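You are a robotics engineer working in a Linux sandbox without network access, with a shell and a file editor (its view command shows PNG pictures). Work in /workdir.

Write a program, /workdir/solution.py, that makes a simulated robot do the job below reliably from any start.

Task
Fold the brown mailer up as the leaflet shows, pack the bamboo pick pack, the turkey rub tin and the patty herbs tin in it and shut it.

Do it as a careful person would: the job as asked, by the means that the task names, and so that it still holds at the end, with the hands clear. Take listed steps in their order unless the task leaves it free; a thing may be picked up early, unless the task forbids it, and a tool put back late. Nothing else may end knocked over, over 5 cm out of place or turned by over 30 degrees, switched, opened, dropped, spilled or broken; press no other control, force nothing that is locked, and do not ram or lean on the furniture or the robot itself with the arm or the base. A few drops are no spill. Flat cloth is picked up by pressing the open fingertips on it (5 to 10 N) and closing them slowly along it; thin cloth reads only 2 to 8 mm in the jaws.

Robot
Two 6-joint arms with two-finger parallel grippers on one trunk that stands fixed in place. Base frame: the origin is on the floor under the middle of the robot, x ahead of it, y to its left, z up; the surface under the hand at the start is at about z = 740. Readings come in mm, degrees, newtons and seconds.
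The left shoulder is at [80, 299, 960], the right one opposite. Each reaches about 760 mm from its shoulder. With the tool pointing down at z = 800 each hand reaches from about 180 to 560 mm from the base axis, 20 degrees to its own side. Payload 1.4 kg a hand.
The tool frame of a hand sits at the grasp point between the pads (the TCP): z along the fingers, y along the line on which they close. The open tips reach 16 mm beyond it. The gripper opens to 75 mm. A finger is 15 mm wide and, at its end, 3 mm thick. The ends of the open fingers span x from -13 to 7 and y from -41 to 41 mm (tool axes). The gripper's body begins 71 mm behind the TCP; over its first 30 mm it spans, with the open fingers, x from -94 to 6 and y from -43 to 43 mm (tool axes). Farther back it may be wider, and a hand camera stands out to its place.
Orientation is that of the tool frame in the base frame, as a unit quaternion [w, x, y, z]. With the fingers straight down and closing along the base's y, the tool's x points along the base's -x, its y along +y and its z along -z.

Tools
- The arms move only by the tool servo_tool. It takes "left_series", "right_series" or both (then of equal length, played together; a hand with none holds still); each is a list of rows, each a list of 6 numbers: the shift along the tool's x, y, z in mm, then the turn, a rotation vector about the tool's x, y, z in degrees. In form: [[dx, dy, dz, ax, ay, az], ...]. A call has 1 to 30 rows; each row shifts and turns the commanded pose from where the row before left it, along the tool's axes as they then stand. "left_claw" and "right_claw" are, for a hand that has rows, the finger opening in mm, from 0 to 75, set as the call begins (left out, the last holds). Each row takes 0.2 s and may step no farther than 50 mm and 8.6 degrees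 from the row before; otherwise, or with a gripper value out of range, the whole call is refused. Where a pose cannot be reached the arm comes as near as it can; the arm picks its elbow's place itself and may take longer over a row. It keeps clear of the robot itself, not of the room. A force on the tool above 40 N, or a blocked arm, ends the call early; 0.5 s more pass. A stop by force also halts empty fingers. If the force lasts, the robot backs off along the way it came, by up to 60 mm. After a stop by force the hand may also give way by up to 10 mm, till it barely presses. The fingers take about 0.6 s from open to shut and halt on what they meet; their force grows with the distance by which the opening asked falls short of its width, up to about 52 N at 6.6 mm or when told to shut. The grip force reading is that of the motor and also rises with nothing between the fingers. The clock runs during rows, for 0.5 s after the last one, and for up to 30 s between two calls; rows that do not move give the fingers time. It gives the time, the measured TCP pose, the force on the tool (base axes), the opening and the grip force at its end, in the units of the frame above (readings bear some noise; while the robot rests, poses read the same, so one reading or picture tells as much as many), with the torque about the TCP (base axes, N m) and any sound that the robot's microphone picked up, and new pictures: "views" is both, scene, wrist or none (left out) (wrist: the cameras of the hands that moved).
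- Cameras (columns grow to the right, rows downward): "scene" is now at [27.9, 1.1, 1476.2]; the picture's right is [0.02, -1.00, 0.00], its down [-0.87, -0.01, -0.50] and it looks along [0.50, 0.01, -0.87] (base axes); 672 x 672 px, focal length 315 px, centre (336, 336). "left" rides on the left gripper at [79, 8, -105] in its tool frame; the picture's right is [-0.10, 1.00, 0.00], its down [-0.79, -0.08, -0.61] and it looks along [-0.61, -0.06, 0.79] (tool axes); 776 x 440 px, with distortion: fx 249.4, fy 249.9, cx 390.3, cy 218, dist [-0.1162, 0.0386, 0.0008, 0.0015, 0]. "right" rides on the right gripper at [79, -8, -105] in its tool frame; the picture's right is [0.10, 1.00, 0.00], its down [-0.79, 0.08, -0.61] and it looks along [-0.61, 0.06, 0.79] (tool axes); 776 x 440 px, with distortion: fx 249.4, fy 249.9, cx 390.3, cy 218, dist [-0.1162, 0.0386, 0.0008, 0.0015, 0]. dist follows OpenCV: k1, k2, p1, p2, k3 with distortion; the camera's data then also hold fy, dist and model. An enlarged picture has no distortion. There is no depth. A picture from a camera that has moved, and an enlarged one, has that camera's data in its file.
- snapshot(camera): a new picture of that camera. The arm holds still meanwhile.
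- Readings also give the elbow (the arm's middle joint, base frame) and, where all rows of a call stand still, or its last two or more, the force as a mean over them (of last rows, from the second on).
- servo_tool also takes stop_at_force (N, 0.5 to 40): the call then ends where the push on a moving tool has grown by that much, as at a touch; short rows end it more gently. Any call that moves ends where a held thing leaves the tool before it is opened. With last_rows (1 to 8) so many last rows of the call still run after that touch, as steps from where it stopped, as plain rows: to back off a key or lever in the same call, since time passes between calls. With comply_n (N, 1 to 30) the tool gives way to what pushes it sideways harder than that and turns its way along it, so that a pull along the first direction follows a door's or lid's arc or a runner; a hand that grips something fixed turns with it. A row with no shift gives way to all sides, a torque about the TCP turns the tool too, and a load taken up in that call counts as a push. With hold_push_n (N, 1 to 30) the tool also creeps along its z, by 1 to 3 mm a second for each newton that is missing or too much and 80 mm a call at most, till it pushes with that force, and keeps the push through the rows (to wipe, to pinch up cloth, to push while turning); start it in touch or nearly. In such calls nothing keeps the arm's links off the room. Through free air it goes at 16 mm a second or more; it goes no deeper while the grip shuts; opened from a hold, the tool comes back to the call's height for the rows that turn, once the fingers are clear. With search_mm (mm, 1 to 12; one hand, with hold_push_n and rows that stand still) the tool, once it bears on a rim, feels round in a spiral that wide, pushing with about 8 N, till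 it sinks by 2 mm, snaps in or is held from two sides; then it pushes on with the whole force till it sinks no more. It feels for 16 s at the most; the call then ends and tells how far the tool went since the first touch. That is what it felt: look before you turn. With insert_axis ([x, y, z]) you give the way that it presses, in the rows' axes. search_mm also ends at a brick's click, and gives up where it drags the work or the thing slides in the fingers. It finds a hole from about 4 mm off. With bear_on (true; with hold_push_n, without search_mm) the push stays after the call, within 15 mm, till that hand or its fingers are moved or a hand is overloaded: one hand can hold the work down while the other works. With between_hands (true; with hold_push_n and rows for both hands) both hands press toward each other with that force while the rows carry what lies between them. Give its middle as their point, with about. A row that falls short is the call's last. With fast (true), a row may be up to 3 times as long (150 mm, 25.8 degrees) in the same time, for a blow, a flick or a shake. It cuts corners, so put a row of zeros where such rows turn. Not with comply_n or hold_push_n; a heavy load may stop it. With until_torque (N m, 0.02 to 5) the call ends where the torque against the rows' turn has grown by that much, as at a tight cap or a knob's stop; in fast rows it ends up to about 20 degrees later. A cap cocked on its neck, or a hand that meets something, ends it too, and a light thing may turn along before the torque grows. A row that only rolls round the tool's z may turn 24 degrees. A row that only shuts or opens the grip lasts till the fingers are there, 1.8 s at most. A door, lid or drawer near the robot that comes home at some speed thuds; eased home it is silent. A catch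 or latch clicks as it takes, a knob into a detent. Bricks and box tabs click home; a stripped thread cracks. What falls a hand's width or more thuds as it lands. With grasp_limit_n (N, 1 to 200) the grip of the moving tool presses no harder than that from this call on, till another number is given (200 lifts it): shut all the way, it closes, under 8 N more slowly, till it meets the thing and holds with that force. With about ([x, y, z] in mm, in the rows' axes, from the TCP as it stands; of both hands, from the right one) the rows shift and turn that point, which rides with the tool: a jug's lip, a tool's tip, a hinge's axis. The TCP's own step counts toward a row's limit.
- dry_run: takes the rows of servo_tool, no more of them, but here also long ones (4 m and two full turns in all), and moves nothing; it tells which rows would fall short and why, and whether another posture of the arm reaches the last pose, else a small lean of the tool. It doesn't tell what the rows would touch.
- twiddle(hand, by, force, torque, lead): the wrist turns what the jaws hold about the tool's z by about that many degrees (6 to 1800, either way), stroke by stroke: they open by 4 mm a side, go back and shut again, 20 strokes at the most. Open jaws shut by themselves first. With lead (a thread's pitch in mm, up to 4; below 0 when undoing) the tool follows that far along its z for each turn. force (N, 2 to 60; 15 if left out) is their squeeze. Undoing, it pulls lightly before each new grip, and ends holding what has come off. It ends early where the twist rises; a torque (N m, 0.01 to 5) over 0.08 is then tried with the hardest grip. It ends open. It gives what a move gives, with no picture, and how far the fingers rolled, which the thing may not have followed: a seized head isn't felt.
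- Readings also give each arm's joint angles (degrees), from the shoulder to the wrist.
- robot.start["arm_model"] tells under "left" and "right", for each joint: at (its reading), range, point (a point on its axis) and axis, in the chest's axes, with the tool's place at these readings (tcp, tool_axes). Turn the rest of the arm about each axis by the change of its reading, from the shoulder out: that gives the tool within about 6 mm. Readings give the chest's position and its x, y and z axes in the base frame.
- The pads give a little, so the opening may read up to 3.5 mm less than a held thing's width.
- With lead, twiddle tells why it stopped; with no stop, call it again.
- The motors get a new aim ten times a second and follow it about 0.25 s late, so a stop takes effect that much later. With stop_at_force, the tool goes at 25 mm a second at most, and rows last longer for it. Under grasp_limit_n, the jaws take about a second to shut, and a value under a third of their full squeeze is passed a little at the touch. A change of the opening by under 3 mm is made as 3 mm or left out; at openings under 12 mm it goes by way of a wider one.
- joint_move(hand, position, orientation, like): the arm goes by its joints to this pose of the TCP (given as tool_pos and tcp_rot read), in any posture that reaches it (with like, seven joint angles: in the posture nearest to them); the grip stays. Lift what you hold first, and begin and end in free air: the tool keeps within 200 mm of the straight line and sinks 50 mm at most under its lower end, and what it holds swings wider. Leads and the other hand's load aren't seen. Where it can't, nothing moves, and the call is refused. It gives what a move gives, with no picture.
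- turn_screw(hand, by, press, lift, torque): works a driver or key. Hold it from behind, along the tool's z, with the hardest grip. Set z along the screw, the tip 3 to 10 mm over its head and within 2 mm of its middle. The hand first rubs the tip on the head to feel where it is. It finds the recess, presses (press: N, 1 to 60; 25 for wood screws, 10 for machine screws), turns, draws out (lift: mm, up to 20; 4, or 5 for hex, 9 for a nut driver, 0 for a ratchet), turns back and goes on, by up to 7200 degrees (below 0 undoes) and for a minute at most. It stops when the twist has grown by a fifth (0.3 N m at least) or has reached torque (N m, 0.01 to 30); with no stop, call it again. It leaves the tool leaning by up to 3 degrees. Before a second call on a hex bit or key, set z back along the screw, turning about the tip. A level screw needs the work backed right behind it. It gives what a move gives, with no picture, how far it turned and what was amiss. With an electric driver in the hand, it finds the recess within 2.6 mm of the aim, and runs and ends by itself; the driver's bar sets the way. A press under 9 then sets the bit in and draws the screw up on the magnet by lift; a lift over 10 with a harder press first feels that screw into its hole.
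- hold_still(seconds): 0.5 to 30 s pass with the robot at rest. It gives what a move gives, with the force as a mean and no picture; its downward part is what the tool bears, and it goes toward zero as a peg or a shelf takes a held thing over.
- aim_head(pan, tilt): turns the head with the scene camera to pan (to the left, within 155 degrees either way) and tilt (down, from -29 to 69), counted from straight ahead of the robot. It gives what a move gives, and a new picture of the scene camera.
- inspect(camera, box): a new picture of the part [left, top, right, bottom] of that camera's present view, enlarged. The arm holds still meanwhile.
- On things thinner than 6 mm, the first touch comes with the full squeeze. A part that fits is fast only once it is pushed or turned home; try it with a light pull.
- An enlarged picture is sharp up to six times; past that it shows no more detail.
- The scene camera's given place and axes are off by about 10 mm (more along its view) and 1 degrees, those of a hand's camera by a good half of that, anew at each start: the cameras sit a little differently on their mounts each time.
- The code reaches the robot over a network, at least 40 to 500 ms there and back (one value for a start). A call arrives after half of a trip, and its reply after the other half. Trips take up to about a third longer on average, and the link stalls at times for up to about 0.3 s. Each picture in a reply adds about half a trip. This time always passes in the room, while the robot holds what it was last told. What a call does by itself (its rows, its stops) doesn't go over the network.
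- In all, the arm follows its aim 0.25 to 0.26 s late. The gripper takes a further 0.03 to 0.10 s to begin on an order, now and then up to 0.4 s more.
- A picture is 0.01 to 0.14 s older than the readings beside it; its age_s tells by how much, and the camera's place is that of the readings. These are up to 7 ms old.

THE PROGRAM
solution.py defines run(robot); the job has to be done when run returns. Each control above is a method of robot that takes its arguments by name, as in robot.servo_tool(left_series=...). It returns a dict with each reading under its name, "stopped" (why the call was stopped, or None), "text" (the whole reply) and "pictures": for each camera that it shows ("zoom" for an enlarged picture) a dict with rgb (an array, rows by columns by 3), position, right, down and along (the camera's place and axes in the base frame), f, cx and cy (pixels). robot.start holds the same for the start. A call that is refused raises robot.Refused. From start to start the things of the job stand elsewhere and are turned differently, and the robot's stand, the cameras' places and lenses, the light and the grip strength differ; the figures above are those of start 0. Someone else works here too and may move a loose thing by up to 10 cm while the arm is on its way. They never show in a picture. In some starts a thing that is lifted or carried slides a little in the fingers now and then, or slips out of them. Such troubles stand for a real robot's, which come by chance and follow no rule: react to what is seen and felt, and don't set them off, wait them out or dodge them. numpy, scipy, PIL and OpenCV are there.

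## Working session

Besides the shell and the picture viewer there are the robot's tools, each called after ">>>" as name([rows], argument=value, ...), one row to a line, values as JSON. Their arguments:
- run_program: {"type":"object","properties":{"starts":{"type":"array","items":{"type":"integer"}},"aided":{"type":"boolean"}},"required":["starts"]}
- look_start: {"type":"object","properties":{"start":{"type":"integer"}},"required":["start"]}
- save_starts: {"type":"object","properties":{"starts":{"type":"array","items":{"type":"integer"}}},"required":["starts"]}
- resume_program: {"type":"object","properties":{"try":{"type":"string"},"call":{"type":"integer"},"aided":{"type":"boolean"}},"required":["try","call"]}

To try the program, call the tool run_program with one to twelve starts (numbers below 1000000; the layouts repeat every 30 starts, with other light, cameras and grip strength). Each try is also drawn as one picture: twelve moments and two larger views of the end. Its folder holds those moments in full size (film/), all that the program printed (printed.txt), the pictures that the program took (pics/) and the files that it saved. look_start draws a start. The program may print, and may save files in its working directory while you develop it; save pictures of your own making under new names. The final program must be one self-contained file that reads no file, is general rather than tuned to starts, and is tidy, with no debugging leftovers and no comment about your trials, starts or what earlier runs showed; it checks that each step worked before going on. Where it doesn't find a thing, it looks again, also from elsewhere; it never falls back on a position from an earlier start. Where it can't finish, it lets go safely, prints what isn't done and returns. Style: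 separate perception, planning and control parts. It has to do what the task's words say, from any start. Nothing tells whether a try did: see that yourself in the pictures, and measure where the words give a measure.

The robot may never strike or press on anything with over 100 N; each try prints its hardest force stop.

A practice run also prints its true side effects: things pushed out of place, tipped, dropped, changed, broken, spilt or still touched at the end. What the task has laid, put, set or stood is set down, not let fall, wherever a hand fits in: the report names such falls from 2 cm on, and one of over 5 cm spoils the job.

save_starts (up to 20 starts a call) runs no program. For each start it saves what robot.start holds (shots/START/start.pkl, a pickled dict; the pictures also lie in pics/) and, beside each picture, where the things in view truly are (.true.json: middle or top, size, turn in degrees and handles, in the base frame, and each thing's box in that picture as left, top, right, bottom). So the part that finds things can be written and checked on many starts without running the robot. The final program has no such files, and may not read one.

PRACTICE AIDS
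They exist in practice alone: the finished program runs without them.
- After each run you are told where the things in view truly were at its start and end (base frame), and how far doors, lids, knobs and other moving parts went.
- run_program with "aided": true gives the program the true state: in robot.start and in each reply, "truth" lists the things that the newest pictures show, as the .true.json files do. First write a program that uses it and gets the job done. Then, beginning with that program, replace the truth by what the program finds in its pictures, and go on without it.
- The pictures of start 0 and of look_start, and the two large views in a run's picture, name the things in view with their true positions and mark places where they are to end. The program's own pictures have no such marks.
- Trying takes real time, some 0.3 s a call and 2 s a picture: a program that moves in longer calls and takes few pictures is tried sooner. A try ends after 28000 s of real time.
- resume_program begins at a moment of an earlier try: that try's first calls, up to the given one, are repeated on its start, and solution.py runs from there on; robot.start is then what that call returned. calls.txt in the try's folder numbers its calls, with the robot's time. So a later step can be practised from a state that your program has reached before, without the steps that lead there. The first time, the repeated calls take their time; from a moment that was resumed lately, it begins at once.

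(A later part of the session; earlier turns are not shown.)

```bash
cd /workdir && cat src/20_mailer.py src/40_plan.py; cat dev/harness.py
```

```text
# ======================================================================================
# Models: the mailer
#
# Mailer frame: origin under the middle of its floor, x to its right, y to its lid, z up.
# Panels are named by kind, with "+" or "-" for the side of x on which they lie.
# ======================================================================================

CARD = 3.0
HALF_DEPTH = 56.4
HALF_LENGTH = 98.2
WALL = 63.0
EAR_X = 95.0
WING_X = 87.0
HINGE = 119.5
LID = 109.5


class Panel:
    """A flat piece of the blank.  Its outline runs anticlockwise; cut edges are the free ones."""

    def __init__(self, parent, pivot, axis, outline, joined):
        self.parent = parent
        self.pivot = np.array([*pivot, CARD / 2])
        self.axis = np.array([*axis, 0.0])
        self.outline = np.array(outline, float)
        self.joined = set(joined)

    def mirrored(self, flip_x):
        """The same panel on the other side of the y axis (flip_x) or of the x axis."""
        flip = np.array([-1, 1] if flip_x else [1, -1])
        count = len(self.outline)
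        return Panel(self.parent, self.pivot[:2] * flip, -self.axis[:2] * flip, (self.outline * flip)[::-1],
                     [(count - 2 - edge) % count for edge in self.joined])


def _both_halves(half):
    return half + [(-x, y) for x, y in half[::-1]]


def _build_panels():
    notch = [(4, -109.2), (8.5, -112.5), (11, -119.4)]
    corner = [(83, 264), (81.3, 272.6), (76.4, 280), (69, 284.8), (60.5, 286.5)]
    panels = {
        "floor": Panel(None, (0, 0), (1, 0), _both_halves([(98.2, -56.4), (98.2, 56.4)]), range(4)),
        "front": Panel("floor", (0, -56.4), (-1, 0), _both_halves(notch + [(96, -119.4), (96, -56.4)]), [3, 4, 5]),
        "back": Panel("floor", (0, 56.4), (1, 0), _both_halves([(96, 56.4), (96, 119.5)]), range(4)),
        "lid": Panel("back", (0, 119.5), (1, 0), _both_halves([(88.3, 119.5), (88.3, 229)]), range(4)),
        "tuck": Panel("lid", (0, 229), (1, 0), _both_halves([(83, 229)] + corner), [11]),
    }
    back_ear = Panel("back", (95, 0), (0, -1),
                     [(95, 59.3), (144.5, 59.3), (148.3, 63), (148.3, 101), (123, 115.3), (95, 117.4)], [5])
    front_ear = back_ear.mirrored(flip_x=False)
    front_ear.parent = "front"
    right_side = {
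        "back_ear": back_ear,
        "front_ear": front_ear,
        "outer": Panel("floor", (98.2, 0), (0, -1), [(98.2, -58), (162.2, -58), (162.2, 58), (98.2, 58)], [1, 3]),
        "rim": Panel("outer+", (161.2, 0), (0, -1), [(161.2, -53.6), (168, -53.6), (168, 53.6), (161.2, 53.6)], [1, 3]),
        "inner": Panel("rim+", (168, 0), (0, -1), [(168, -53.6), (230.2, -51.3), (230.2, 51.3), (168, 53.6)], [3]),
        "wing": Panel("lid", (87, 0), (0, -1),
                      [(87, 122), (97, 123.3), (110, 129.8), (122, 140.5), (133, 154.2), (141.8, 168), (141.8, 203.8),
                       (87, 223.3)], [7]),
    }
    for name, panel in right_side.items():
        panels[name + "+"] = panel
        panels[name + "-"] = panel.mirrored(flip_x=True)
        panels[name + "-"].parent = panel.parent.replace("+", "-")
    return panels


PANELS = _build_panels()
CREASES = list(PANELS)[1:]
SIDES = {1: "+", -1: "-"}
DOUBLE_WALL = {"outer": 90, "rim": 80, "inner": 99, "front_ear": 90, "back_ear": 90}


class Mailer:
    """Where the mailer is and how far each crease is folded."""

    def __init__(self, place, angles=None):
        self.place = place
        self.angles = {**dict.fromkeys(CREASES, 0.0), **(angles or {})}
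        self._frames = {"floor": place}

    def folded(self, angles):
        return Mailer(self.place, {**self.angles, **angles})

    def moved(self, place):
        return Mailer(place, self.angles)

    def frame(self, name):
        """The pose that takes a panel's points from the flat blank to the base frame."""
        if name not in self._frames:
            panel = PANELS[name]
            self._frames[name] = self.frame(panel.parent) @ about(panel.pivot, turn(panel.axis * self.angles[name]))
        return self._frames[name]

    def point(self, name, *flat):
        return carry(self.frame(name), flat)

    def direction(self, name, *flat):
        return self.frame(name)[:3, :3] @ np.array(flat, float)

    def tilt(self):
        return np.degrees(np.arcsin(-self.place[2, 1]))

    def rocked(self, tilt):
        """The mailer rocked back over its back crease, so that its front is in the air."""
        return self.moved(self.place @ about(PANELS["back"].pivot, rot_x(-tilt)))

    def heeled(self, side, tilt):
        """The mailer heeled over to a side, whose outer wall stays flat on the table."""
        outer = "outer" + SIDES[side]
        return self.moved(self.place @ about(PANELS[outer].pivot, rot_y(side * tilt))).folded({outer: tilt})


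# ======================================================================================
# Planning: hand poses
# ======================================================================================

DOWN = np.array([0.0, 0.0, -1.0])


class Aim:
    """A true tool pose to go to, and the force (and torque, N mm) with which a point of the tool is to push there."""

    def __init__(self, tool, force=(0, 0, 0), point=TIP, torque=(0, 0, 0)):
        self.tool, self.force, self.point = tool, np.array(force, float), np.array(point, float)
        self.torque = np.array(torque, float)

    def place(self):
        return carry(self.tool, self.point)

    def against(self, pushing):
        """This aim for a hand that also has to bear the push of another."""
        return Aim(self.tool, self.force - pushing.force, self.point,
                   self.torque - np.cross(pushing.place() - self.place(), pushing.force))


def hand_turn(heading, lean, roll=0.0):
    """Fingers leaning from straight down toward a heading.  At roll 0 the camera trails, at 90 it is on their right."""
    return rot_z(heading) @ rot_y(-lean) @ rot_z(roll) @ POINTING_DOWN


def tool_at(place, rotation, point=TIP):
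    """The tool pose that puts a point of the tool at this place."""
    return pose(np.asarray(place, float) - rotation @ np.asarray(point, float), rotation)


def other(hand):
    return "right" if hand == "left" else "left"


def outward(hand):
    return 1 if hand == "left" else -1


def parked(hand):
    return tool_at([270, outward(hand) * 400, 950], hand_turn(0, 0))


def calibration_poses(hand, place):
    """Varied poses from which the hand camera sees much of the blank."""
    side = outward(hand)
    middle = carry(place, [0, 40, 0])
    middle[:2] = np.clip(middle[0], 400, 480), side * max(side * middle[1], -50)
    settings = [(-30, 70, 110, 20, 10, 10), (-20, 60, 80, 45, 40, -60), (40, -20, 100, 45, 20, 50),
                (0, 100, 80, 80, 35, 85), (-60, -30, 90, 20, 25, -75), (50, 40, 120, 10, 35, 0),
                (-10, -50, 80, 60, 10, -20)]
    return [tool_at(middle + [dx, side * dy, height], hand_turn(-side * heading, lean, side * roll))
            for dx, dy, height, heading, lean, roll in settings]


def side_of(hand):
    """The side of the mailer's x on which a hand works."""
    return -outward(hand)


def attitude(mailer, hand, inward, back, spin):
    """Fingers leaning toward the mailer's middle and toward its back.  Spin 0: camera outward, 90: to the front."""
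    side = side_of(hand)
    return (rot_z(yaw_of(mailer.place)) @ rot_y(side * inward) @ rot_x(back) @ rot_z(90 + side * (90 - spin))
            @ POINTING_DOWN)


def beside(mailer, hand):
    """Where a hand waits between two jobs on its side of the mailer."""
    return tool_at(mailer.point("floor", side_of(hand) * 265, -30, 135), attitude(mailer, hand, 25, 12, 45))


def backed_off(tool, distance):
    return shifted(tool, -distance * tool[:3, 2])


def raised(tool, height):
    return shifted(tool, -height * DOWN)


def leading_corner(rotation, opening, direction):
    """The point of the fingertips that comes first in a direction (tool frame)."""
    corners = np.array([[x, side * (opening / 2 + 3), TIP[2]] for x in (-7, 6) for side in (-1, 1)])
    lead = corners @ rotation.T @ unit(direction)
    weights = np.exp(lead - lead.max())
    return weights @ corners / weights.sum()


def touch(place, rotation, direction, force=(0, 0, 0), opening=0):
    """The fingertips touching a place as they come along a direction."""
    corner = leading_corner(rotation, opening, direction)
    return Aim(tool_at(place, rotation, corner), force, corner)


def grip(mailer, panel, spot, heading, face, force=(0, 0, 0)):
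    """The fingertips on both faces of a panel, pointing along a heading of the flat blank; tool y is its z * face."""
    z, y = mailer.direction(panel, cos(heading), sin(heading), 0), mailer.direction(panel, 0, 0, face)
    return Aim(tool_at(mailer.point(panel, *spot, CARD / 2), np.c_[np.cross(y, z), y, z]), force)


def between(table, key):
    """A row of a table, interpolated at a value of its first column."""
    table = np.array(table, float)
    return [np.interp(key, table[:, 0], column) for column in table.T[1:]]


"""Development only: logging, truth, checkpoints, data set."""
import sys, os, time, pickle, glob, traceback, copy
import core
from core import *
np.set_printoptions(precision=1,suppress=True,linewidth=200)
MOCK=False; AIDED=True; WRISTS=True
LOG=open('log.txt','a'); T0=time.time()
def log(*a): print(*a,file=LOG,flush=True)
core.print=log
class Wrap:
    def __init__(s,robot,n=0): s.r=robot; s.n=n; s.start=robot.start; s.Refused=robot.Refused; s.last=robot.start
    def __getattr__(s,k):
        def f(**kw):
            s.n+=1; r=getattr(s.r,k)(**kw); s.last=r
            sh=[q for q in r if 'out of reach' in q]
            if sh or r.get('stopped'): log('  !!',s.n,k,r.get('stopped'),[(q[:5],str(r[q])[:150]) for q in sh])
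            if r.get('heard'): log('  sound',s.n,r['heard'])
            return r
        return f
NAMES={'front wall':'front','back wall':'back','lid':'lid','tuck flap':'tuck'}
for a,b in (('front ear','front_ear'),('back ear','back_ear'),('outer wall','outer'),('wall top','rim'),('inner wall','inner'),('lid wing','wing')):
    NAMES['right '+a]=b+'+'; NAMES['left '+a]=b+'-'
SHORT={n:(n[0]+'e'+n[-1] if 'ear' in n else n[0]+n[-1] if n[-1] in '+-' else n[0].upper()) for n in PANELS}
PIV={'wing':(87,172.8),'front_ear':(95,-88.8),'back_ear':(95,88.8),'rim':(161.2,0),'outer':(98.2,0),'inner':(168,0),'lid':(0,119.5),'tuck':(0,229),'back':(0,56.4),'front':(0,-56.4)}
def fmt(a): return ' '.join(f'{SHORT[k]}{v:.0f}' for k,v in a.items() if abs(v)>1.5)
def true_mailer(things,old=None):
    """Mailer in the true base frame from a truth list."""
    ang={NAMES[t['name'][13:]]:t['now'] for t in things if 'now' in t}
    m=[t for t in things if t['name']=='brown mailer']
    place=on_table(*m[0]['centre'][:2],m[0]['yaw']) if m else old.place
    ml=Mailer(np.eye(4),{**(old.angles if old else {}),**ang}); src=[];dst=[]
    for t in things:
        n=NAMES.get(t['name'][13:])
        if not n: continue
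        k=PANELS[n].parent; ok=True
        while k!='floor': ok&=k in ang; k=PANELS[k].parent
        if ok: p=PIV[n.rstrip('+-')]; src.append(ml.point(n,p[0]*(-1 if n[-1]=='-' else 1),p[1],1.4)); dst.append(t['pivot'])
    if m: src.append((0,0,1.4)); dst.append(m[0]['centre'])
    if len(src)>=3:
        v=minimise(lambda v:np.r_[(carry(place@twist(v),src)-dst).ravel(),v[3:]*.1],np.zeros(6),5); place=place@twist(v)
    if np.degrees(np.arccos(min(place[2,2],1)))<1.2 and place[2,3]<742: place=levelled(place)
    ml.place=place
    return ml,ang
def truth_text(r):
    o=''; ang={}
    for t in r.get('truth') or []:
        n=t['name']
        if n=='brown mailer': o=f"[{t['centre'][0]:.0f},{t['centre'][1]:.0f},{t['yaw']:.0f}"+(f" t{t['tilt']:.0f}" if t['tilt']>1 else '')+'] '+o
        elif 'now' in t: ang[NAMES[n[13:]]]=t['now']
        elif 'centre' in t and JOB and JOB[0].step_name[:3] in ('lay','pac','shu'):
            c=np.array(t['centre']); m=[u for u in r['truth'] if u['name']=='brown mailer']
            if m and np.linalg.norm(c[:2]-m[0]['centre'][:2])<90: c=carry(inverse(on_table(*m[0]['centre'][:2],m[0]['yaw'])),c); n=n.upper()
            o+=f"{n[:3]}({c[0]:.0f},{c[1]:.0f},{c[2]:.0f}) "
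    return o+fmt({k:v for k,v in ang.items() if not (JOB and k in JOB[0].latched)})
JOB=[]; LAST_T=['']
def where():
    st=[f for f in traceback.extract_stack() if f.filename.endswith(('core.py','solution.py')) and f.name not in('work','line','follow','swing','run','carry_out','look','locate','<genexpr>')]
    return '>'.join(f.name for f in st[-2:])+f':{st[-1].lineno}' if st else ''
play0=Rig._play
def play(rig,aims,claws=None,**k):
    try: play0(rig,aims,claws,**k)
    finally:
        if not MOCK:
            job=JOB[0]; I=job.mailer.place[:3,:3].T if job.mailer else np.eye(3); o=''
            for h in aims:
                g=rig.goal[h]; f=lambda v:','.join(f'{x:.0f}' for x in v)
                o+=f" {h[0]}<{f(I@(rig.point(h,g.point)-g.place()))}|{f(I@rig.push(h,g.point))}|{rig.opening(h):.1f}>"
            light(job)
            t=truth_text(rig.reply); log(rig.robot.n,where(),o,t if t!=LAST_T[0] else ''); LAST_T[0]=t
Rig._play=play
RIG_KEYS=('sent','goal','joints','trim','leads'); JOB_KEYS=('mailer','seen','holder','grips','seats','places','latched','step_name')
def light(job):
    with open('light.pkl','ab') as f: pickle.dump((job.rig.robot.n,{k:getattr(job.rig,k) for k in RIG_KEYS},{k:getattr(job,k) for k in JOB_KEYS}),f)
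def load_at(robot,run,start,step,call):
    """State right after a moving call (or a look) of an earlier try."""
    job=load(robot,run,start,step); f=open(f'/workdir/runs/{run:03d}_start{start}/light.pkl','rb'); got=None
    try:
        while True:
            r=pickle.load(f)
            if r[0]<=call: got=r
    except EOFError: pass
    job.rig.__dict__.update(got[1]); job.__dict__.update(got[2]); job.rig.robot.n=call; job.rig.reply=robot.start
    return job
def slim(v):
    v=copy.copy(v); v.rgb=None; v.raw=cv2.imencode('.png',v.raw)[1]; return v
def fat(v):
    v.raw=cv2.imdecode(v.raw,1); v.rgb=cv2.GaussianBlur(v.raw.astype(np.float32),(0,0),0.8); return v
def gauge_from(job,things):
    m=[t for t in things if t['name']=='brown mailer']
    if m: job.gauge=job.mailer.place@inverse(on_table(*m[0]['centre'][:2],m[0]['yaw'])); log('gauge',job.gauge[:2,3],f'{yaw_of(job.gauge):.2f}')
THINGS={}; view0=Rig.view; locate0=Tracker.locate; look0=Job.look
def view(rig,*a,**k):
    v=view0(rig,*a,**k); THINGS.update({t['name']:t for t in rig.robot.last.get('truth') or []}); return v
Rig.view=view
def look(job,*a,**k):
    if MOCK: job.seen=job.mailer; return
    THINGS.clear(); look0(job,*a,**k); light(job)
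Job.look=look
def locate(tr,reach):
    t0=time.time(); m,agree=locate0(tr,reach); job=JOB[0]; rig=job.rig; ml,ang,err=m,{},''
    if THINGS and hasattr(job,'gauge'):
        ml,ang=true_mailer(list(THINGS.values()),Mailer(inverse(job.gauge)@m.place,m.angles)); ml=Mailer(job.gauge@ml.place,ml.angles)
        e=difference(m.place,ml.place); err=' '.join(f'{SHORT[c]}{m.angles[c]-ml.angles[c]:+.0f}' for c in ang if abs(m.angles[c]-ml.angles[c])>4)
        if np.linalg.norm(e[:2])>3 or abs(e[5])>1.2 or abs(m.tilt()-ml.tilt())>2: err+=f' {e}'
    pickle.dump(dict(where=where(),step=job.step_name,views={s.view.name:slim(s.view) for s in tr.sights},prior=tr.expected,truth=ml,known=list(ang),arms=rig.arms,holds=tr.holds,
        spreads=dict(zip(CREASES,tr.spreads[6:])),seen=job.seen,levels={k:np.median(v) for k,v in rig.calibration.card_brownness.items()},
        joints={h:rig.read_joints(h) for h in HANDS},openings={h:rig.opening(h) for h in HANDS},holder=job.holder,grips=dict(job.grips)),open(f'look_{rig.robot.n:03d}.pkl','wb'))
    log(rig.robot.n,'LOOK',where(),m.place[:2,3],f'{yaw_of(m.place):.1f}',f'tilt {m.tilt():.0f}' if abs(m.tilt())>1 else '',fmt({c:a for c,a in m.angles.items() if abs(a)>4 and c not in job.latched}),
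        f'| off {apart(tr.expected.place,m.place):.0f} a{agree:.2f}',f'ERR {err}' if err else '',f"t={rig.reply['time']:.0f} real={time.time()-T0:.0f}")
    return m,agree
Tracker.locate=locate
inside0=core.place_inside
def inside(job,item):
    p=inside0(job,item); log('inside',item.name[:3],None if p is None else p[:2,3],truth_text(job.rig.robot.last)); return p
core.place_inside=inside
Rig.reply_of_picture=property(lambda rig:rig.robot.last)
Item.__reduce__=lambda s:(item_named,(s.name,))
def item_named(n): return next(i for i in ITEMS if i.name==n)
def save(job,name):
    if MOCK: return
    rb=job.rig.robot; job.rig.robot=None
    for v,_,_ in job.rig.calibration.fingertips: v.raw=v.rgb=None
    pickle.dump((rb.n,job),open(f'ck_{name}.pkl','wb')); job.rig.robot=rb
def load(robot,run,start,name):
    n,job=pickle.load(open(f'/workdir/runs/{run:03d}_start{start}/ck_{name}.pkl','rb')); job.rig.robot=Wrap(robot,n); JOB[:]=[job]
    return job
def new_job(robot):
    job=Job(Wrap(robot)); JOB[:]=[job]; job.step_name=''; return job
def go(job,first=0,last=99,tries=None):
    if tries: core.TRIES=tries
    for i,(name,step) in enumerate(core.STEPS):
        if not first<=i<=last: continue
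        job.step_name=name; log(f'=== {i} {name} call {job.rig.robot.n}'); save(job,i)
        if not carry_out(job,name,step): log('FAILED',i,name); print('FAILED',i,name); return False
        if step is calibrate and not MOCK:
            c=job.rig.calibration; n=len(c.sightings); m=c._misses(np.concatenate([c.arms[h].errors for h in HANDS]+[c.scene_errors]+c.places))
            log('cal',[s[0][0] for s in c.sightings].count('l'),'of',n,'tips',len(c.fingertips),'rms',np.sqrt((m[:6*n]**2).reshape(-1,6).mean(0)),'scene',c.scene_errors,m[6*n+4*len(c.fingertips):][:6*len(c.places)])
            gauge_from(job,job.rig.robot.last.get('truth') or [])
        if step is survey: log('front',job.layout.table.front,'home',job.layout.home,'flat',job.layout.flat[0,3],{i.name[:3]:p[:2,3] for i,p in job.places.items()})
    save(job,min(last+1,len(core.STEPS))); log('END call',job.rig.robot.n); return True
def quiet(f):
    def run(robot):
        try: f(robot)
        except Exception as e:
            log('EXC',[f'{os.path.basename(t.filename)}:{t.lineno}' for t in traceback.extract_tb(e.__traceback__)[1:]],repr(e)); print('EXC',repr(e))
            if MOCK: raise
    return run
def peek(job,panel=None,hand=None):
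    """Logs the true state, and where a hand's leading point is on a panel."""
    THINGS.clear(); job.rig.close_view(job.mailer.point('floor',0,40,40),300)
    for h in HANDS: job.rig.view(h)
    ml,ang=true_mailer(list(THINGS.values()),Mailer(inverse(job.gauge)@job.mailer.place,job.mailer.angles)); ml=Mailer(job.gauge@ml.place,ml.angles); o=''
    if panel: o=carry(inverse(ml.frame(panel)),job.rig.point(hand,job.rig.goal[hand].point))
    log('  TRUE',ml.place[:2,3],f'{yaw_of(ml.place):.1f} tilt {ml.tilt():.0f}',fmt({k:v for k,v in ang.items() if k in('lid','tuck','wing+','wing-')}),o); return ml
```

```bash
cd /workdir && cat src/50_control.py src/70_run.py; diff old/src_v1/44_folds.py src/44_folds.py; sed -n 1,60p src/44_folds.py
```

```text
# ======================================================================================
# Control
# ======================================================================================

GENTLY = 25.0


class Rig:
    """The robot: moves the hands to true poses and takes pictures."""

    def __init__(self, robot):
        self.robot = robot
        self.reply = start = robot.start
        self.arms, self.sent, self.goal, self.joints, self.trim, self.leads = {}, {}, {}, {}, {}, {}
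        for hand in HANDS:
            seat = inverse(read_pose(start, hand)) @ camera_pose(start["pictures"][hand])
            self.arms[hand] = ArmModel(start["arm_model"][hand], np.array(start["chest position"]), seat)
            self.sent[hand] = read_pose(start, hand)
            self._start_from_reading(hand)
        self.calibration = Calibration(self.arms)
        self.overview = None
        self.boldness = 1.0

    # -- readings --

    def read_joints(self, hand):
        arm, rounded = self.arms[hand], read_joints(self.reply, hand)
        exact = arm.solve(read_pose(self.reply, hand), rounded, arm.as_read)
        return rounded if exact is None else exact

    def tool(self, hand):
        return self.arms[hand].truly(self.read_joints(hand))

    def point(self, hand, point=TIP):
        return carry(self.tool(hand), point)

    def opening(self, hand):
        return self.reply[hand + "_grip_width"]

    def push(self, hand, point=TIP):
        """The force with which a point of the tool pushes, from how far the soft joints trail their aims."""
        joints = self.read_joints(hand)
        per_newton = np.stack([self.arms[hand].yield_to(joints, axis, point) for axis in np.eye(3)], 1)
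        return np.linalg.lstsq(per_newton, self.leads[hand][0] - joints, rcond=None)[0]

    def strongest(self, hand, direction, point, lag):
        """The force in a direction at which the hand trails its aim by a lag (mm); less once an arm has counted as blocked."""
        arm, joints = self.arms[hand], self.joints[hand]
        step = difference(arm.as_read(joints + arm.yield_to(joints, 10 * direction, point)), arm.as_read(joints))
        return 10 * self.boldness * lag / np.linalg.norm(step[:3])

    def view(self, camera, box=None):
        if box is None:
            picture = self.robot.snapshot(camera=camera)["pictures"][camera]
        else:
            picture = self.robot.inspect(camera=camera, box=[int(value) for value in box])["pictures"]["zoom"]
        view = View(picture, camera, None if camera == "scene" else self.read_joints(camera))
        view.camera = self.calibration.camera(view)
        return view

    def close_view(self, place, radius):
        """An enlarged picture of the scene camera, of what lies within a radius of a place."""
        middle = self.overview.pixels(np.asarray(place, float))
        half = radius * self.overview.focal[0] / carry(inverse(self.overview.camera), place)[2]
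        middle = np.clip(middle, half, self.overview.size - half)
        return self.view("scene", [*(middle - half), *(middle + half)])

    def sight(self, view):
        """Prepares a picture for the tracker; the arms hide part of it."""
        obstacles = []
        for hand in HANDS:
            parts = self.arms[hand].body(self.read_joints(hand), self.opening(hand))
            obstacles += parts[:3] if hand == view.name else parts
        return Sight(view, np.median(self.calibration.card_brownness[view.name]), obstacles)

    def look_over(self):
        self.overview = self.view("scene")
        return self.overview

    def clicks(self):
        return str(self.reply.get("heard")).count("click")

    # -- moves --

    def _start_from_reading(self, hand):
        self.joints[hand] = self.read_joints(hand)
        self.goal[hand] = Aim(self.tool(hand))
        self.trim[hand] = np.zeros(6)
        self.leads[hand] = self.joints[hand], np.zeros(6)

    def _command_reading(self, hand):
        """Makes the pose in which a hand stands its command; a call that is cut short leaves the command elsewhere."""
        reading, self.sent[hand] = self.reply, read_pose(self.reply, hand)
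        with suppress(self.robot.Refused):
            self.reply = self.robot.joint_move(hand=hand, position=reading[hand + "_tool_pos"],
                                               orientation=reading[hand + "_tcp_rot"], like=reading[hand + "_joint angles"])

    def models_changed(self):
        for hand in HANDS:
            goal = self.goal[hand]
            self.goal[hand] = Aim(self.arms[hand].truly(self.joints[hand]), goal.force, goal.point)

    def _with_lead(self, hand, joints):
        """The pose to send for a joint aim: each joint is led a little, to get over its friction."""
        last, lead = self.leads[hand]
        lead = np.clip(lead + 0.5 * (joints - last), -FRICTION_LEAD, FRICTION_LEAD)
        self.leads[hand] = joints, lead
        return self.arms[hand].as_read(joints + lead)

    def _rows(self, aims):
        """Rows that take each hand through its list of joint aims, and the aim that each row leads to."""
        rows, sources = {hand: [] for hand in aims}, []
        for index in range(max(len(series) for series in aims.values())):
            starts = dict(self.sent)
            ends = {hand: self._with_lead(hand, series[min(index, len(series) - 1)]) for hand, series in aims.items()}
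            steps = np.array([difference(ends[hand], starts[hand]) for hand in aims])
            count = int(max(np.linalg.norm(steps[:, :3], axis=1).max() / 49,
                            np.linalg.norm(steps[:, 3:], axis=1).max() / 8.5)) + 1
            sources += [index] * count
            for hand in aims:
                for share in np.arange(1, count + 1) / count:
                    target = blend(starts[hand], ends[hand], share)
                    step = inverse(self.sent[hand]) @ target
                    rows[hand].append([float(value) for value in (*step[:3, 3], *turn_vector(step))])
                    self.sent[hand] = target
        return rows, sources

    def _play(self, aims, claws=None, jolted=False, **options):
        """Sends the hands through their joint aims.  After a first jolt, as at a touch of the table, they go on slowly."""
        rows, sources = self._rows(aims)
        options.update({hand + "_claw": float(claw) for hand, claw in (claws or {}).items()})
        for first in range(0, max(map(len, rows.values())), 30):
            self.reply = self.robot.servo_tool(**options, **{hand + "_series": rows[hand][first:first + 30] for hand in rows})
            cut_short = self.reply["stopped"] or next((key for key in self.reply if "out of reach" in key), None)
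            if not cut_short:
                continue
            jolt = re.search(r"row (\d+).* passed its limit", cut_short)
            if jolted or not jolt:
                self.boldness *= 0.9 if "blocked" in cut_short else 1
                for hand in HANDS:
                    self._command_reading(hand)
                    self._start_from_reading(hand)
                raise Trouble(f"a move was cut short ({cut_short})")
            rest = {}
            for hand, series in aims.items():
                self._command_reading(hand)
                stops = [self.read_joints(hand)] + series[min(sources[first + int(jolt[1]) - 1], len(series) - 1):]
                rest[hand] = [a + share * (b - a) for a, b in zip(stops, stops[1:]) for share in (1 / 3, 2 / 3, 1)]
            return self._play(rest, jolted=True, **options)

    def _solve(self, hand, tool, near):
        joints = self.arms[hand].solve(tool, near)
        if joints is None or self.arms[hand].margin(joints) < 0:
            raise Trouble(f"the {hand} hand can't reach {np.round(tool[:3, 3])}")
        return joints

    def _joint_aim(self, hand, joints, aim):
        return joints + self.arms[hand].yield_to(joints, aim.force, aim.point, aim.torque) + self.trim[hand]

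    def _row_count(self, hand, a, b, speed):
        step = difference(b.tool, a.tool)
        travel = np.linalg.norm(carry(b.tool, b.point) - carry(a.tool, b.point)) + 3 * np.linalg.norm(b.force - a.force)
        return int(np.ceil(max(travel / (0.2 * speed), np.linalg.norm(step[:3]) / 40, np.linalg.norm(step[3:]) / 7, 1)))

    def follow(self, paths, speed=120, claws=None, wait=0, **options):
        """Moves hands along straight lines through their aims; several hands pass theirs at the same time."""
        paths = {hand: [aim if isinstance(aim, Aim) else Aim(aim) for aim in path] for hand, path in paths.items()}
        series = {hand: [] for hand in paths}
        last = {hand: self.goal[hand] for hand in paths}
        joints = {hand: self.joints[hand] for hand in paths}
        for index in range(max(len(path) for path in paths.values())):
            ends = {hand: path[min(index, len(path) - 1)] for hand, path in paths.items()}
            count = max(self._row_count(hand, last[hand], ends[hand], speed) for hand in paths)
            for hand, end in ends.items():
                centre = pose(end.point)
                torque = last[hand].torque + np.cross(last[hand].place() - carry(last[hand].tool, end.point), last[hand].force)
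                for share in np.arange(1, count + 1) / count:
                    tool = blend(last[hand].tool @ centre, end.tool @ centre, share) @ inverse(centre)
                    joints[hand] = self._solve(hand, tool, joints[hand])
                    force = last[hand].force + share * (end.force - last[hand].force)
                    aim = Aim(tool, force, end.point, torque + share * (end.torque - torque))
                    series[hand].append(self._joint_aim(hand, joints[hand], aim))
            last = ends
        self.goal.update(last)
        self.joints.update(joints)
        self._play({hand: rows + rows[-1:] * wait for hand, rows in series.items()}, claws, **options)

    def line(self, hand, *aims, claw=None, **options):
        self.follow({hand: aims}, claws=None if claw is None else {hand: claw}, **options)

    def glide(self, hand, goal):
        """Moves a hand along a straight line, and turns it the way round that its wrist allows."""
        start, end, origin = self.joints[hand], self._solve(hand, goal, READY_JOINTS), self.goal[hand].tool
        self.line(hand, *[pose(blend(origin, goal, share)[:3, 3], self.arms[hand].truly(start + share * (end - start))[:3, :3])
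                          for share in (0.25, 0.5, 0.75, 1)])

    def swing(self, goals, claws=None):
        """Moves hands through free air by their joints."""
        series, ends = {}, {hand: self._solve(hand, goal, READY_JOINTS) for hand, goal in goals.items()}
        for hand, goal in goals.items():
            arm, start, end = self.arms[hand], self.joints[hand], ends[hand]
            probes = [arm.as_read(start + share * (end - start)) for share in np.linspace(0, 1, 11)]
            steps = np.array([difference(b, a) for a, b in zip(probes, probes[1:])])
            count = int(np.ceil(10 * max(np.linalg.norm(steps[:, :3], axis=1).max() / 40,
                                         np.linalg.norm(steps[:, 3:], axis=1).max() / 7.5, 0.1)))
            series[hand] = [start + share * (end - start) for share in np.arange(1, count + 1) / count]
            self.goal[hand], self.joints[hand], self.trim[hand] = Aim(goal), end, np.zeros(6)
        self._play(series, claws)

    def settle(self, *hands, within=1.0, tries=3):
        """Trims away what friction has left between free hands and their goals."""
        for _ in range(tries):
            off = [hand for hand in hands
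                   if np.linalg.norm(carry(self.tool(hand), TIP) - carry(self.goal[hand].tool, TIP)) > within]
            if not off:
                return
            for hand in off:
                self.trim[hand] += np.clip(0.7 * (self.joints[hand] - self.read_joints(hand)), -1.5, 1.5)
            self.follow({hand: [self.goal[hand]] for hand in off})


# ======================================================================================
# The job
# ======================================================================================

STEPS = [
    ("calibrate the cameras", calibrate),
    ("find the things", survey),
    ("lay the mailer ready", make_room),
    ("calibrate at the place of work", calibrate),
    ("fold the back and front walls", fold_long_walls),
    ("fold the left ears", partial(fold_ears, hand="left")),
    ("fold the right ears", partial(fold_ears, hand="right")),
    ("fold the right side wall", partial(fold_side, hand="right")),
    ("fold the left side wall", partial(fold_side, hand="left")),
    *[("pack the " + item.name, partial(pack, item=item)) for item in ITEMS],
    ("shut the lid", shut),
]
TRIES = 3


def let_go_of_all(job):
    for hand in sorted(HANDS, key=lambda hand: hand == job.holder):
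        at_work = hand in job.grips or job.rig.point(hand)[2] < TABLE_Z + 190
        for move in [job.let_go] * int(at_work) + [job.park]:
            try:
                move(hand)
            except Trouble as trouble:
                print(f"While letting go: {trouble}")


def carry_out(job, name, step):
    """Tries a step till it works.  Gives whether it did."""
    for tried in range(TRIES):
        try:
            if tried and step not in (calibrate, survey, make_room):
                job.look_afresh()
            step(job)
            return True
        except Trouble as trouble:
            print(f"Trying to {name}: {trouble}")
            let_go_of_all(job)
    return False


def run(robot):
    job = Job(robot)
    for index, (name, step) in enumerate(STEPS):
        if not carry_out(job, name, step):
            print("Not done: " + "; ".join(name for name, _ in STEPS[index:]))
            return
    print("The mailer is folded, packed and shut.")
86a87
>     The fingers also bear down with `weight`, and drag away from the crease with a share of their force.
89c90
<     def __init__(self, mailer, hand, crease, spot, leanings, torques, weight=0.0):
---
>     def __init__(self, mailer, hand, crease, spot, leanings, torques, weight=0.0, drag=0.0):
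95a97
>         self.drag = drag * np.cross([0, 0, 1], panel.axis)
102c104
<                      force * normal + min(force, self.weight) * DOWN)
---
>                      force * (normal + state.direction(self.crease, *self.drag)) + min(force, self.weight) * DOWN)
173,174c175
<     ALONG = 177.0
<     SLANT = 20.0
---
>     ALONG = 174.0
175a177
>     LOOSE = 15.5
181,184c183,201
<     def clamp(self, mailer, weight=0.0):
<         """The fingers on both faces of the lid.  They bear on its hinge."""
<         tool = grip(mailer, "lid", (self.side * 64, self.ALONG), 90 + (90 + self.SLANT) * self.side, self.side).tool
<         return Aim(tool, weight * DOWN, carry(inverse(tool), mailer.point("lid", self.side * 45, 119.5, CARD / 2)))
---
>     def on_lid(self, mailer, weight=0.0):
>         """The fingers on both faces of the lid, over its flat wing.  They bear on its hinge."""
>         tool = grip(mailer, "lid", (self.side * 64, self.ALONG), 90 + 110 * self.side, self.side).tool
>         return Aim(tool, weight * DOWN, carry(inverse(tool), mailer.point("lid", self.side * 45, HINGE, CARD / 2)))
> 
>     def on_tuck(self, mailer, weight=0.0):
>         """The fingers on both faces of the tuck flap.  They bear on its crease."""
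>         tool = grip(mailer, "tuck", (self.side * 66, 257), 90 + 110 * self.side, -self.side).tool
>         return Aim(tool, weight * DOWN, carry(inverse(tool), mailer.point("lid", self.side * 45, HINGE + LID, CARD / 2)))
> 
>     def on_edge(self, mailer, weight=0.0, inward=0.0):
>         """The fingers loosely round the lid and its wing; a wing that is pinched flat would keep too sharp a fold."""
>         return Aim(shifted(self.on_lid(mailer).tool, mailer.direction("lid", 0, 0, (self.LOOSE - CARD) / 2)),
>                    mailer.direction("lid", -self.side * inward, -weight, 0))
> 
>     def steadying(self, mailer, tool, push, torque):
>         """The loose fingers make up what the other hand's push lacks of a torque (N mm) that shuts the lid."""
>         given = np.cross(push.place() - mailer.point("lid", 0, HINGE, CARD / 2), push.force) @ mailer.direction("lid", 1, 0, 0)
>         return Aim(tool, mailer.direction("lid", 0, -2 * cos(mailer.angles["lid"]), max((torque - given) / (self.ALONG - HINGE), -2.5)))
190,194c207
<         return Aim(tool_at(place, self.clamp(state).tool[:3, :3], finger), state.direction(self.wing, 0, 0, force), finger)
< 
<     def pinching(self, mailer):
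<         """The fingers closing on the wing and the lid; they push inward so that the wing doesn't wedge them out."""
<         return Aim(self.clamp(mailer).tool, mailer.direction("lid", -self.side * 2.0, 0, 0))
---
>         return Aim(tool_at(place, self.on_lid(state).tool[:3, :3], finger), state.direction(self.wing, 0, 0, force), finger)
198c211,213
<     return Sweep(mailer, "left", "tuck", (25, 265), [(0, 35, 0, 0), (60, 35, 15, 0), (120, 30, 42, 0)], [(0, 250)])
---
>     leanings = [(slope - mailer.angles["lid"], inward, back, 0)
>                 for slope, inward, back in ((40, 40, 0), (60, 42, 3), (113, 35, 15), (173, 30, 42))]
>     return Sweep(mailer, "left", "tuck", (-40, 271), leanings, [(0, 250)], drag=0.15)
# ======================================================================================
# Planning: the folds
# ======================================================================================

class Pry:
    """Lifting a flap that lies flat, by the friction of one open finger on its cut edge."""

    OPENING = 30.0

    def __init__(self, mailer, hand, crease, panel, edge, back):
        self.mailer, self.crease, self.panel = mailer, crease, panel
        self.side = side_of(hand)
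        self.edge = np.array([self.side * edge[0], edge[1], 1.0])
        self.radius = edge[0] - abs(PANELS[crease].pivot[0])
        self.rotation = attitude(mailer, hand, 14, back, 90)
        self.corner = np.array([6.0 if back > 3 else 0.0, -self.side * self.OPENING / 2, TIP[2] + 1])

    def aim(self, angle, offset, press=0.0, lift=0.0):
        """The finger at an offset (inward, backward, up) from the edge, pressing on it and lifting it."""
        state = self.mailer.folded({self.crease: angle})
        place = state.point(self.panel, *(self.edge + np.array(offset) * [-self.side, 1, 1]))
        return Aim(tool_at(place, self.rotation, self.corner),
                   state.direction(self.panel, -self.side * press, 0, lift), self.corner)

    def offset_of(self, tool, angle=0.0):
        frame = self.mailer.folded({self.crease: angle}).frame(self.panel)
        return (carry(inverse(frame) @ tool, self.corner) - self.edge) * [-self.side, 1, 1]


BACK_WALL_ROLL = [(15, 42, 12), (30, 40, 2), (45, 35, -10), (60, 28, -20), (75, 20, -28), (90, 10, -33), (102, 3, -36)]


def wing_grip(mailer, back, wing, heading, push=0.0, weight=0.0, depth=30, lid=None):
    """The left hand on the left wing, with the back wall at an angle."""
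    state = mailer.folded({"back": back, "lid": np.clip(back / 4, 0, 5) if lid is None else lid, "wing-": wing})
    return grip(state, "wing-", (depth - 141.8, 182), heading, -1, state.direction("lid", 0, 0, push) + weight * DOWN)


def floor_press(mailer, force=0.0, pull=(0, 0, 0)):
    """The right hand's shut fingers on the floor, clear of the lid as it comes over."""
    return touch(mailer.point("floor", 60, -25, CARD), attitude(mailer, "right", 30, 25, 2), DOWN, force * (DOWN + pull))


def lid_rest(mailer):
    """The right hand's shut fingers on the lid of the flat blank."""
    return touch(mailer.point("lid", 40, 150, CARD), attitude(mailer, "right", 15, 25, 45), DOWN)


class WingHold:
    """The left hand's grip on the left wing as it was seen, and the aims that put the mailer into other states."""

    def __init__(self, mailer, tool):
        self.seat = inverse(mailer.frame("wing-")) @ tool

    def aim(self, mailer, back, lid, wing, weight=0.0, push=0.0):
        state = mailer.folded({"back": back, "lid": lid, "wing-": wing})
        return Aim(state.frame("wing-") @ self.seat, state.direction("lid", 0, 0, push) + weight * DOWN)


def back_press(mailer, back, force=0.0, gap=0.0):
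```

```bash
cd /workdir && cat dev/vis.py | head -90; cat /tmp/scan4.py; cat src/22_arm.py | sed -n 1,139p; cat src/21_items.py
```

```text
"""Offline hand model, clearances and drawings."""
import sys; sys.path.insert(0,'/workdir/dev')
from core import *
from scipy.spatial import cKDTree, ConvexHull
def finger_section(z): return np.interp(-z,[-16,0,20,50,71],[-7,-13,-32,-62,-94]), 3+0.22*(16-z)
def hand_parts(w,hand='left'):
    parts=[]; zs=[16,0,-20,-50,-71]
    for s in (-1,1):
        for a,b in zip(zs,zs[1:]):
            parts.append(('f+' if s>0 else 'f-',np.array([[x,s*y,z] for z in (a,b) for x in (finger_section(z)[0],6) for y in (w/2,w/2+finger_section(z)[1])])))
    box=lambda x0,x1,y0,y1,z0,z1:np.array([[x,y,z] for x in (x0,x1) for y in (y0,y1) for z in (z0,z1)],float)
    h=max(45,w/2+22); parts.append(('rail',box(-94,6,-h,h,-105,-71)))
    parts.append(('motor',np.array([[-44+32*cos(a),32*sin(a),z] for a in range(0,360,45) for z in (-105,-250)])))
    c=8 if hand=='left' else -8
    parts.append(('cam',box(70,100,c-16,c+16,-126,-95))); parts.append(('boom',box(-10,80,-14,14,-135,-115)))
    return parts
_cache={}
def hand_cloud(w,hand='left'):
    k=(round(w),hand)
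    if k not in _cache:
        rng=np.random.default_rng(0); pts=[];names=[]
        for n,p in hand_parts(w,hand):
            H=ConvexHull(p); q=[p]
            for t in H.simplices:
                a,b,c=p[t]; m=int(max(np.linalg.norm(b-a),np.linalg.norm(c-a),np.linalg.norm(c-b))/(3 if p[:,2].max()>-10 else 7))+1
                q.append(np.array([a+(b-a)*i/m+(c-a)*j/m for i in range(m+1) for j in range(m+1-i)]))
            q=np.unique(np.round(np.vstack(q)/(1 if p[:,2].max()>-10 else 2))*(1 if p[:,2].max()>-10 else 2),axis=0); pts.append(q); names+=[n]*len(q)
        _cache[k]=(np.vstack(pts),np.array(names))
    return _cache[k]
def panel_dist(p,panel):
    """signed-ish distance of points (flat frame) to the slab of a panel"""
    o=panel.outline; a=o; b=np.roll(o,-1,0); d=b-a
    r=p[:,None,:2]-a[None]; t=np.clip((r*d).sum(-1)/(d*d).sum(-1),0,1); e=np.linalg.norm(r-t[...,None]*d,axis=-1).min(1)
    cross=((a[None,:,1]>p[:,None,1])!=(b[None,:,1]>p[:,None,1]))&(p[:,None,0]<d[None,:,0]*(p[:,None,1]-a[None,:,1])/(d[None,:,1]+1e-12)+a[None,:,0])
    e[cross.sum(1)%2==1]=0; h=np.abs(p[:,2]-1.5)-1.5
    return np.where(e==0,h,np.hypot(e,np.maximum(h,0)))
def clear(tool,w,mailer,hand='left',limit=8,tipz=8):
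    """{panel: (dist, part, tool point)} for what comes nearer than limit; tips (z>tipz) are listed apart"""
    pts,names=hand_cloud(w,hand); P=carry(tool,pts); out={}
    for n,F in [(n,mailer.frame(n)) for n in PANELS]:
        q=carry(inverse(F),P); near=np.abs(q[:,2])<limit+3
        if not near.any(): continue
        d=panel_dist(q[near],PANELS[n]); tip=pts[near][:,2]>tipz
        for tag,m in (('',~tip),('@tip',tip)):
            if m.any() and d[m].min()<limit: i=np.flatnonzero(m)[d[m].argmin()]; out[n+tag]=(round(d[i],1),names[near][i],pts[near][i].round().astype(int).tolist())
    z=P[:,2]-TABLE_Z; m=pts[:,2]<=tipz
    if z[m].min()<limit: out['table']=(round(z[m].min(),1),names[m][z[m].argmin()])
    return out
def arm_cloud(arm,q,w,hand):
    tool,pts,_=arm.chain(q); c=[carry(tool,hand_cloud(w,hand)[0][::3])]; r=[np.zeros(len(c[0]))]
    for a,b in ((pts[2],pts[3]),(pts[3],pts[4])): c.append(a+np.linspace(0,1,15)[:,None]*(b-a)); r.append(np.full(15,40.))
    return np.vstack(c),np.concatenate(r)
def hands_gap(arms,qs,ws):
    (a,ra),(b,rb)=[arm_cloud(arms[h],qs[h],ws[h],h) for h in HANDS]; best=1e9
    for m in (rb==0,rb>0):
        d,i=cKDTree(b[m]).query(a); best=min(best,(d-ra-rb[m][i]).min())
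    return best
def draw(mailer,tools,views=((-150,25),(-90,0),(180,0),(180,89)),size=330,span=460,centre=(0,30,70),extra=()):
    """tools: list of (pose, opening, hand). views: (azimuth of the eye in the mailer frame, elevation)."""
    ims=[]; I=inverse(mailer.place)
    polys=[]
    for n,F in [(n,mailer.frame(n)) for n in PANELS]: o=PANELS[n].outline; polys.append((carry(I@F,np.c_[o,np.full(len(o),1.5)]),(90,150,205),False))
    for T,w,h in tools:
        for n,p in hand_parts(w,h): polys.append((carry(I@T,p),(200,120,60) if h=='left' else (90,170,90),True))
    for p in extra: polys.append((np.asarray(p,float),(60,60,220),True))
    for az,el in views:
        eye=rot_z(az)@rot_y(-el)@[1,0,0]; r=rot_z(az)@[0,1,0]; u=np.cross(eye,r); im=np.full((size,size,3),255,np.uint8)
        for p,col,hull in sorted(polys,key=lambda t:t[0].mean(0)@eye):
            q=((np.c_[(p-centre)@r,-(p-centre)@u]*size/span+size/2)*8).astype(np.int32)
            if hull: q=cv2.convexHull(q)[:,0]
            o=im.copy(); cv2.fillPoly(o,[q],col,cv2.LINE_AA,3); im=cv2.addWeighted(o,.55,im,.45,0); cv2.polylines(im,[q],True,tuple(int(c*.5) for c in col),1,cv2.LINE_AA,3)
        ims.append(im)
    return np.hstack(ims)
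def nominal_arms():
    import pickle; s=pickle.load(open('/workdir/shots/14/start.pkl','rb'))
    return {h:ArmModel(s['arm_model'][h],np.array(s['chest position']),inverse(read_pose(s,h))@camera_pose(s['pictures'][h])) for h in HANDS}
ARMS=nominal_arms()
def reach(hand,T):
    a=ARMS[hand]; q=a.solve(T,READY_JOINTS,a.as_read)
    return (None,-99) if q is None else (q,round(a.margin(q)))
import sys; sys.path.insert(0,'/workdir/dev')
from vis import *
BOX={'back':90,'front':90,**{k+s:v for k,v in DOUBLE_WALL.items() for s in '+-'}}
arm=ARMS['left']; print(arm.limits.T)
for face in (1,-1):
 for slant in (0,10,20,30):
  for lid in (-5,12):
    o=''
    for tuck in (0,33,60,75,90,105):
        r=[]
        for x in (415,440):
            m=Mailer(on_table(x,0,-90),{**BOX,'lid':lid,'tuck':tuck,'wing-':93})
            T=grip(m,'tuck',(-66,257),90-(90+slant),face).tool; q,mg=reach('left',T)
            j=-1 if q is None else int(np.minimum(q-arm.limits[:,0],arm.limits[:,1]-q).argmin())+1
            c=clear(T,3,m,'left',25,tipz=-3); c.pop('tuck',0); c=min([(v[0],k) for k,v in c.items() if '@' not in k] or [(25,'')])
            r.append((mg,j,c))
        mg,j,c=min(r); o+=f' |t{tuck}:{mg:3d}J{j} {c[0]:3.0f}{c[1][:1]}'
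    print(face,'s',slant,'lid',lid,o)
print('right on_lid')
for lid in (-8,12,25,33,40,45):
    print(lid,[reach('right',LidHand('right').on_lid(Mailer(on_table(x,0,-90),{**BOX,'lid':lid})).tool)[1] for x in (415,440)])
# ======================================================================================
# Models: the arms
# ======================================================================================

JOINTS = [0, 1, 3, 4, 5, 6]
TIP = np.array([0.0, 0.0, 16.0])
PADS = np.array([[0.0, 0.0, 14.0], [0.0, 0.0, -2.0], [-10.0, 0.0, 4.0]])
WIDE_OPEN = 75.0
POINTING_DOWN = np.diag([-1.0, 1.0, -1.0])
JOINT_STIFFNESS = np.array([80.0, 80.0, 80.0, 10.0, 10.0, 10.0])
READY_JOINTS = np.array([20.0, 25.0, 105.0, 30.0, 90.0, 0.0])
FRICTION_LEAD = np.array([0.12, 0.26, 0.17, 0.11, 0.15, 0.14])


def read_pose(reply, hand):
    w, x, y, z = reply[hand + "_tcp_rot"]
    return pose(reply[hand + "_tool_pos"], Rotation.from_quat([x, y, z, w]).as_matrix())


def read_joints(reply, hand):
    return np.array(reply[hand + "_joint angles"], float)[JOINTS]


def _block(xs, ys, zs):
    return np.array([(x, y, z) for x in xs for y in ys for z in zs], float)


def _rod(start, end, radius):
    ball = np.array([unit(corner) for corner in _block(*[(-1, 0, 1)] * 3) if corner.any()])
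    return np.vstack([start + radius * ball, end + radius * ball])


def hand_parts(opening):
    """Convex pieces that enclose a hand (tool frame): its fingers, their rail, the motor and the camera."""
    gap = opening / 2
    fingers = [np.vstack([_block((-9, 7), (gap - 1, gap + 5), [17]), _block((-96, 8), (gap - 1, gap + 29), [-71])]) * [1, side, 1]
               for side in (-1, 1)]
    return fingers + [_block((-97, 9), (-56, 56), (-108, -69)), _rod([-44, 0, -135], [-44, 0, -215], 46),
                      _rod([0, 0, -125], [80, 0, -120], 14), _rod([85, 0, -112], [85, 0, -112], 32)]


class ArmModel:
    """Kinematics of one arm: as its motors read it, and as it truly stands.

    The true pose adds joint offsets, sag under the arm's weight and a shift of its foot.
    These, with the seat of the hand camera, are the `errors` that the calibration finds.
    """

    SPREAD = np.r_[[2, 2.5, 2.5, 5, 3, 3], [0.15, 0.25, 1.0, 1.0], [3, 3, 3, 0.5, 0.5, 0.5], [5, 5, 5, 0.6, 0.6, 0.6]]

    def __init__(self, description, chest, camera_seat):
        self.zero = np.array(description["at"], float)[JOINTS]
        self.limits = np.array(description["range"], float)[JOINTS]
        self.points = np.array(description["point"], float)[JOINTS] + chest
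        self.axes = np.array([unit(description["axis"][joint]) for joint in JOINTS])
        self.tool = pose(np.array(description["tcp"]) + chest,
                         Rotation.from_matrix(np.array(description["tool_axes"]).T).as_matrix())
        self.camera_seat = camera_seat
        self.errors = np.zeros(len(self.SPREAD))

    def chain(self, joints):
        """Tool pose, and a point and the axis of each joint, at these readings."""
        rotation, shift = np.eye(3), np.zeros(3)
        points, axes = np.empty((6, 3)), np.empty((6, 3))
        for i in range(6):
            points[i], axes[i] = rotation @ self.points[i] + shift, rotation @ self.axes[i]
            rotation = rotation @ turn(self.axes[i] * (joints[i] - self.zero[i]))
            shift = points[i] - rotation @ self.points[i]
        return pose(shift, rotation) @ self.tool, points, axes

    def as_read(self, joints):
        return self.chain(joints)[0]

    def jacobian(self, joints, point=(0, 0, 0)):
        tool, points, axes = self.chain(joints)
        return np.vstack([np.cross(axes, carry(tool, point) - points).T, axes.T])

    def weight_torques(self, joints):
        """Torques (N m) of the arm's own weight on joints 2 to 5."""
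        tool, points, axes = self.chain(joints)
        centres = np.array([(points[1] + points[2]) / 2, (points[2] + points[3]) / 2, points[4], points[5],
                            carry(tool, [-35, 0, -95])])
        weights = np.array([1.3, 1.0, 0.45, 0.4, 0.7]) * 9.81e-3
        arms = [weights[i - 1:] @ (centres[i - 1:] - points[i]) for i in range(1, 5)]
        return np.array([axis[1] * arm[0] - axis[0] * arm[1] for axis, arm in zip(axes[1:5], arms)])

    def truly(self, joints, errors=None, torques=None):
        errors = self.errors if errors is None else errors
        bent = joints + errors[:6]
        bent[1:5] += errors[6:10] * (self.weight_torques(joints) if torques is None else torques)
        foot = pose(errors[10:13]) @ about(self.points[0], turn(errors[13:16]))
        return foot @ self.as_read(bent)

    def body(self, joints, opening):
        """Convex pieces that enclose the hand and the arm (base frame)."""
        tool, (read, points, _) = self.truly(joints), self.chain(joints)
        wrist = carry(tool @ inverse(read), points[3:5])
        links = [_rod(points[1], points[2], 62), _rod(points[2], wrist[0], 58), _rod(wrist[0], wrist[1], 62)]
        return [carry(tool, part) for part in hand_parts(opening)] + links

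    def seat(self, errors=None):
        """Pose of the hand camera in the tool frame."""
        return self.camera_seat @ twist((self.errors if errors is None else errors)[16:22])

    def solve(self, goal, joints, forward=None):
        """Joint readings near `joints` that bring the tool to the goal, or None."""
        forward = forward or self.truly
        joints = np.array(joints, float)
        scale = np.array([1, 1, 1, 200, 200, 200.0])
        for _ in range(40):
            miss = difference(goal, forward(joints))
            miss = np.r_[miss[:3], np.radians(miss[3:])] * scale
            if np.linalg.norm(miss) < 0.05:
                return joints
            jacobian = self.jacobian(joints) * scale[:, None]
            step = np.degrees(np.linalg.solve(jacobian.T @ jacobian + 25 * np.eye(6), jacobian.T @ miss))
            joints += step * min(1.0, 20 / np.abs(step).max())
        return None

    def margin(self, joints):
        """How far the joint nearest to its limit is from it."""
        return min((joints - self.limits[:, 0]).min(), (self.limits[:, 1] - joints).min())

    def ease(self, tool):
        """The joints' margin at a tool pose; below 0 if the pose is out of reach or the camera meets the trunk."""
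        joints = self.solve(tool, READY_JOINTS)
        camera = carry(tool, [90, 0, -115])
        return -1.0 if joints is None or (camera[0] < 180 and camera[2] < 950) else self.margin(joints)

    def bearing(self, place):
        """Heading and distance of a place from the shoulder."""
        offset = place[:2] - self.points[0][:2]
        return np.degrees(np.arctan2(offset[1], offset[0])), np.linalg.norm(offset)

    def yield_to(self, joints, force, point, torque=(0, 0, 0)):
        """How far the soft joints' aim must lead them for a point of the tool to push with this force."""
        return np.degrees(self.jacobian(joints, point).T @ np.r_[force, torque] / 1000 / JOINT_STIFFNESS)


# ======================================================================================
# Models: the things to pack
# ======================================================================================

class Item:
    """A thing to pack.  Its frame is under its middle, x along its length.  Its berth is in the mailer's frame."""

    def __init__(self, name, colour, length, width, height, berth):
        self.name, self.colour, self.width, self.height, self.berth = name, np.array(colour), width, height, berth
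        self.round = length == width
        if self.round:
            outline = [(width / 2 * cos(angle), width / 2 * sin(angle)) for angle in range(0, 360, 15)]
        else:
            outline = [(x * length / 2, y * width / 2) for x in (-1, 0, 1) for y in (-1, 1)]
        self.corners = np.array([(x, y, z) for x, y in outline for z in (0, height)], float)
        self.radius = np.linalg.norm(outline, axis=1).max()

    def is_berthed(self, place):
        """Whether it lies clear of where the wings and the tuck flap come down, and of the other items' berths."""
        return np.all(np.abs(place[:2, 3] - self.berth) < ([9, 6] if self.round else [25, 4]))


ITEMS = (Item("bamboo pick pack", (0.29, -1.42), 100, 40, 18, (0, 34)),
         Item("turkey rub tin", (1.04, -0.44), 53, 53, 20, (36, -12)),
         Item("patty herbs tin", (-0.48, -0.70), 53, 53, 20, (-36, -12)))
```

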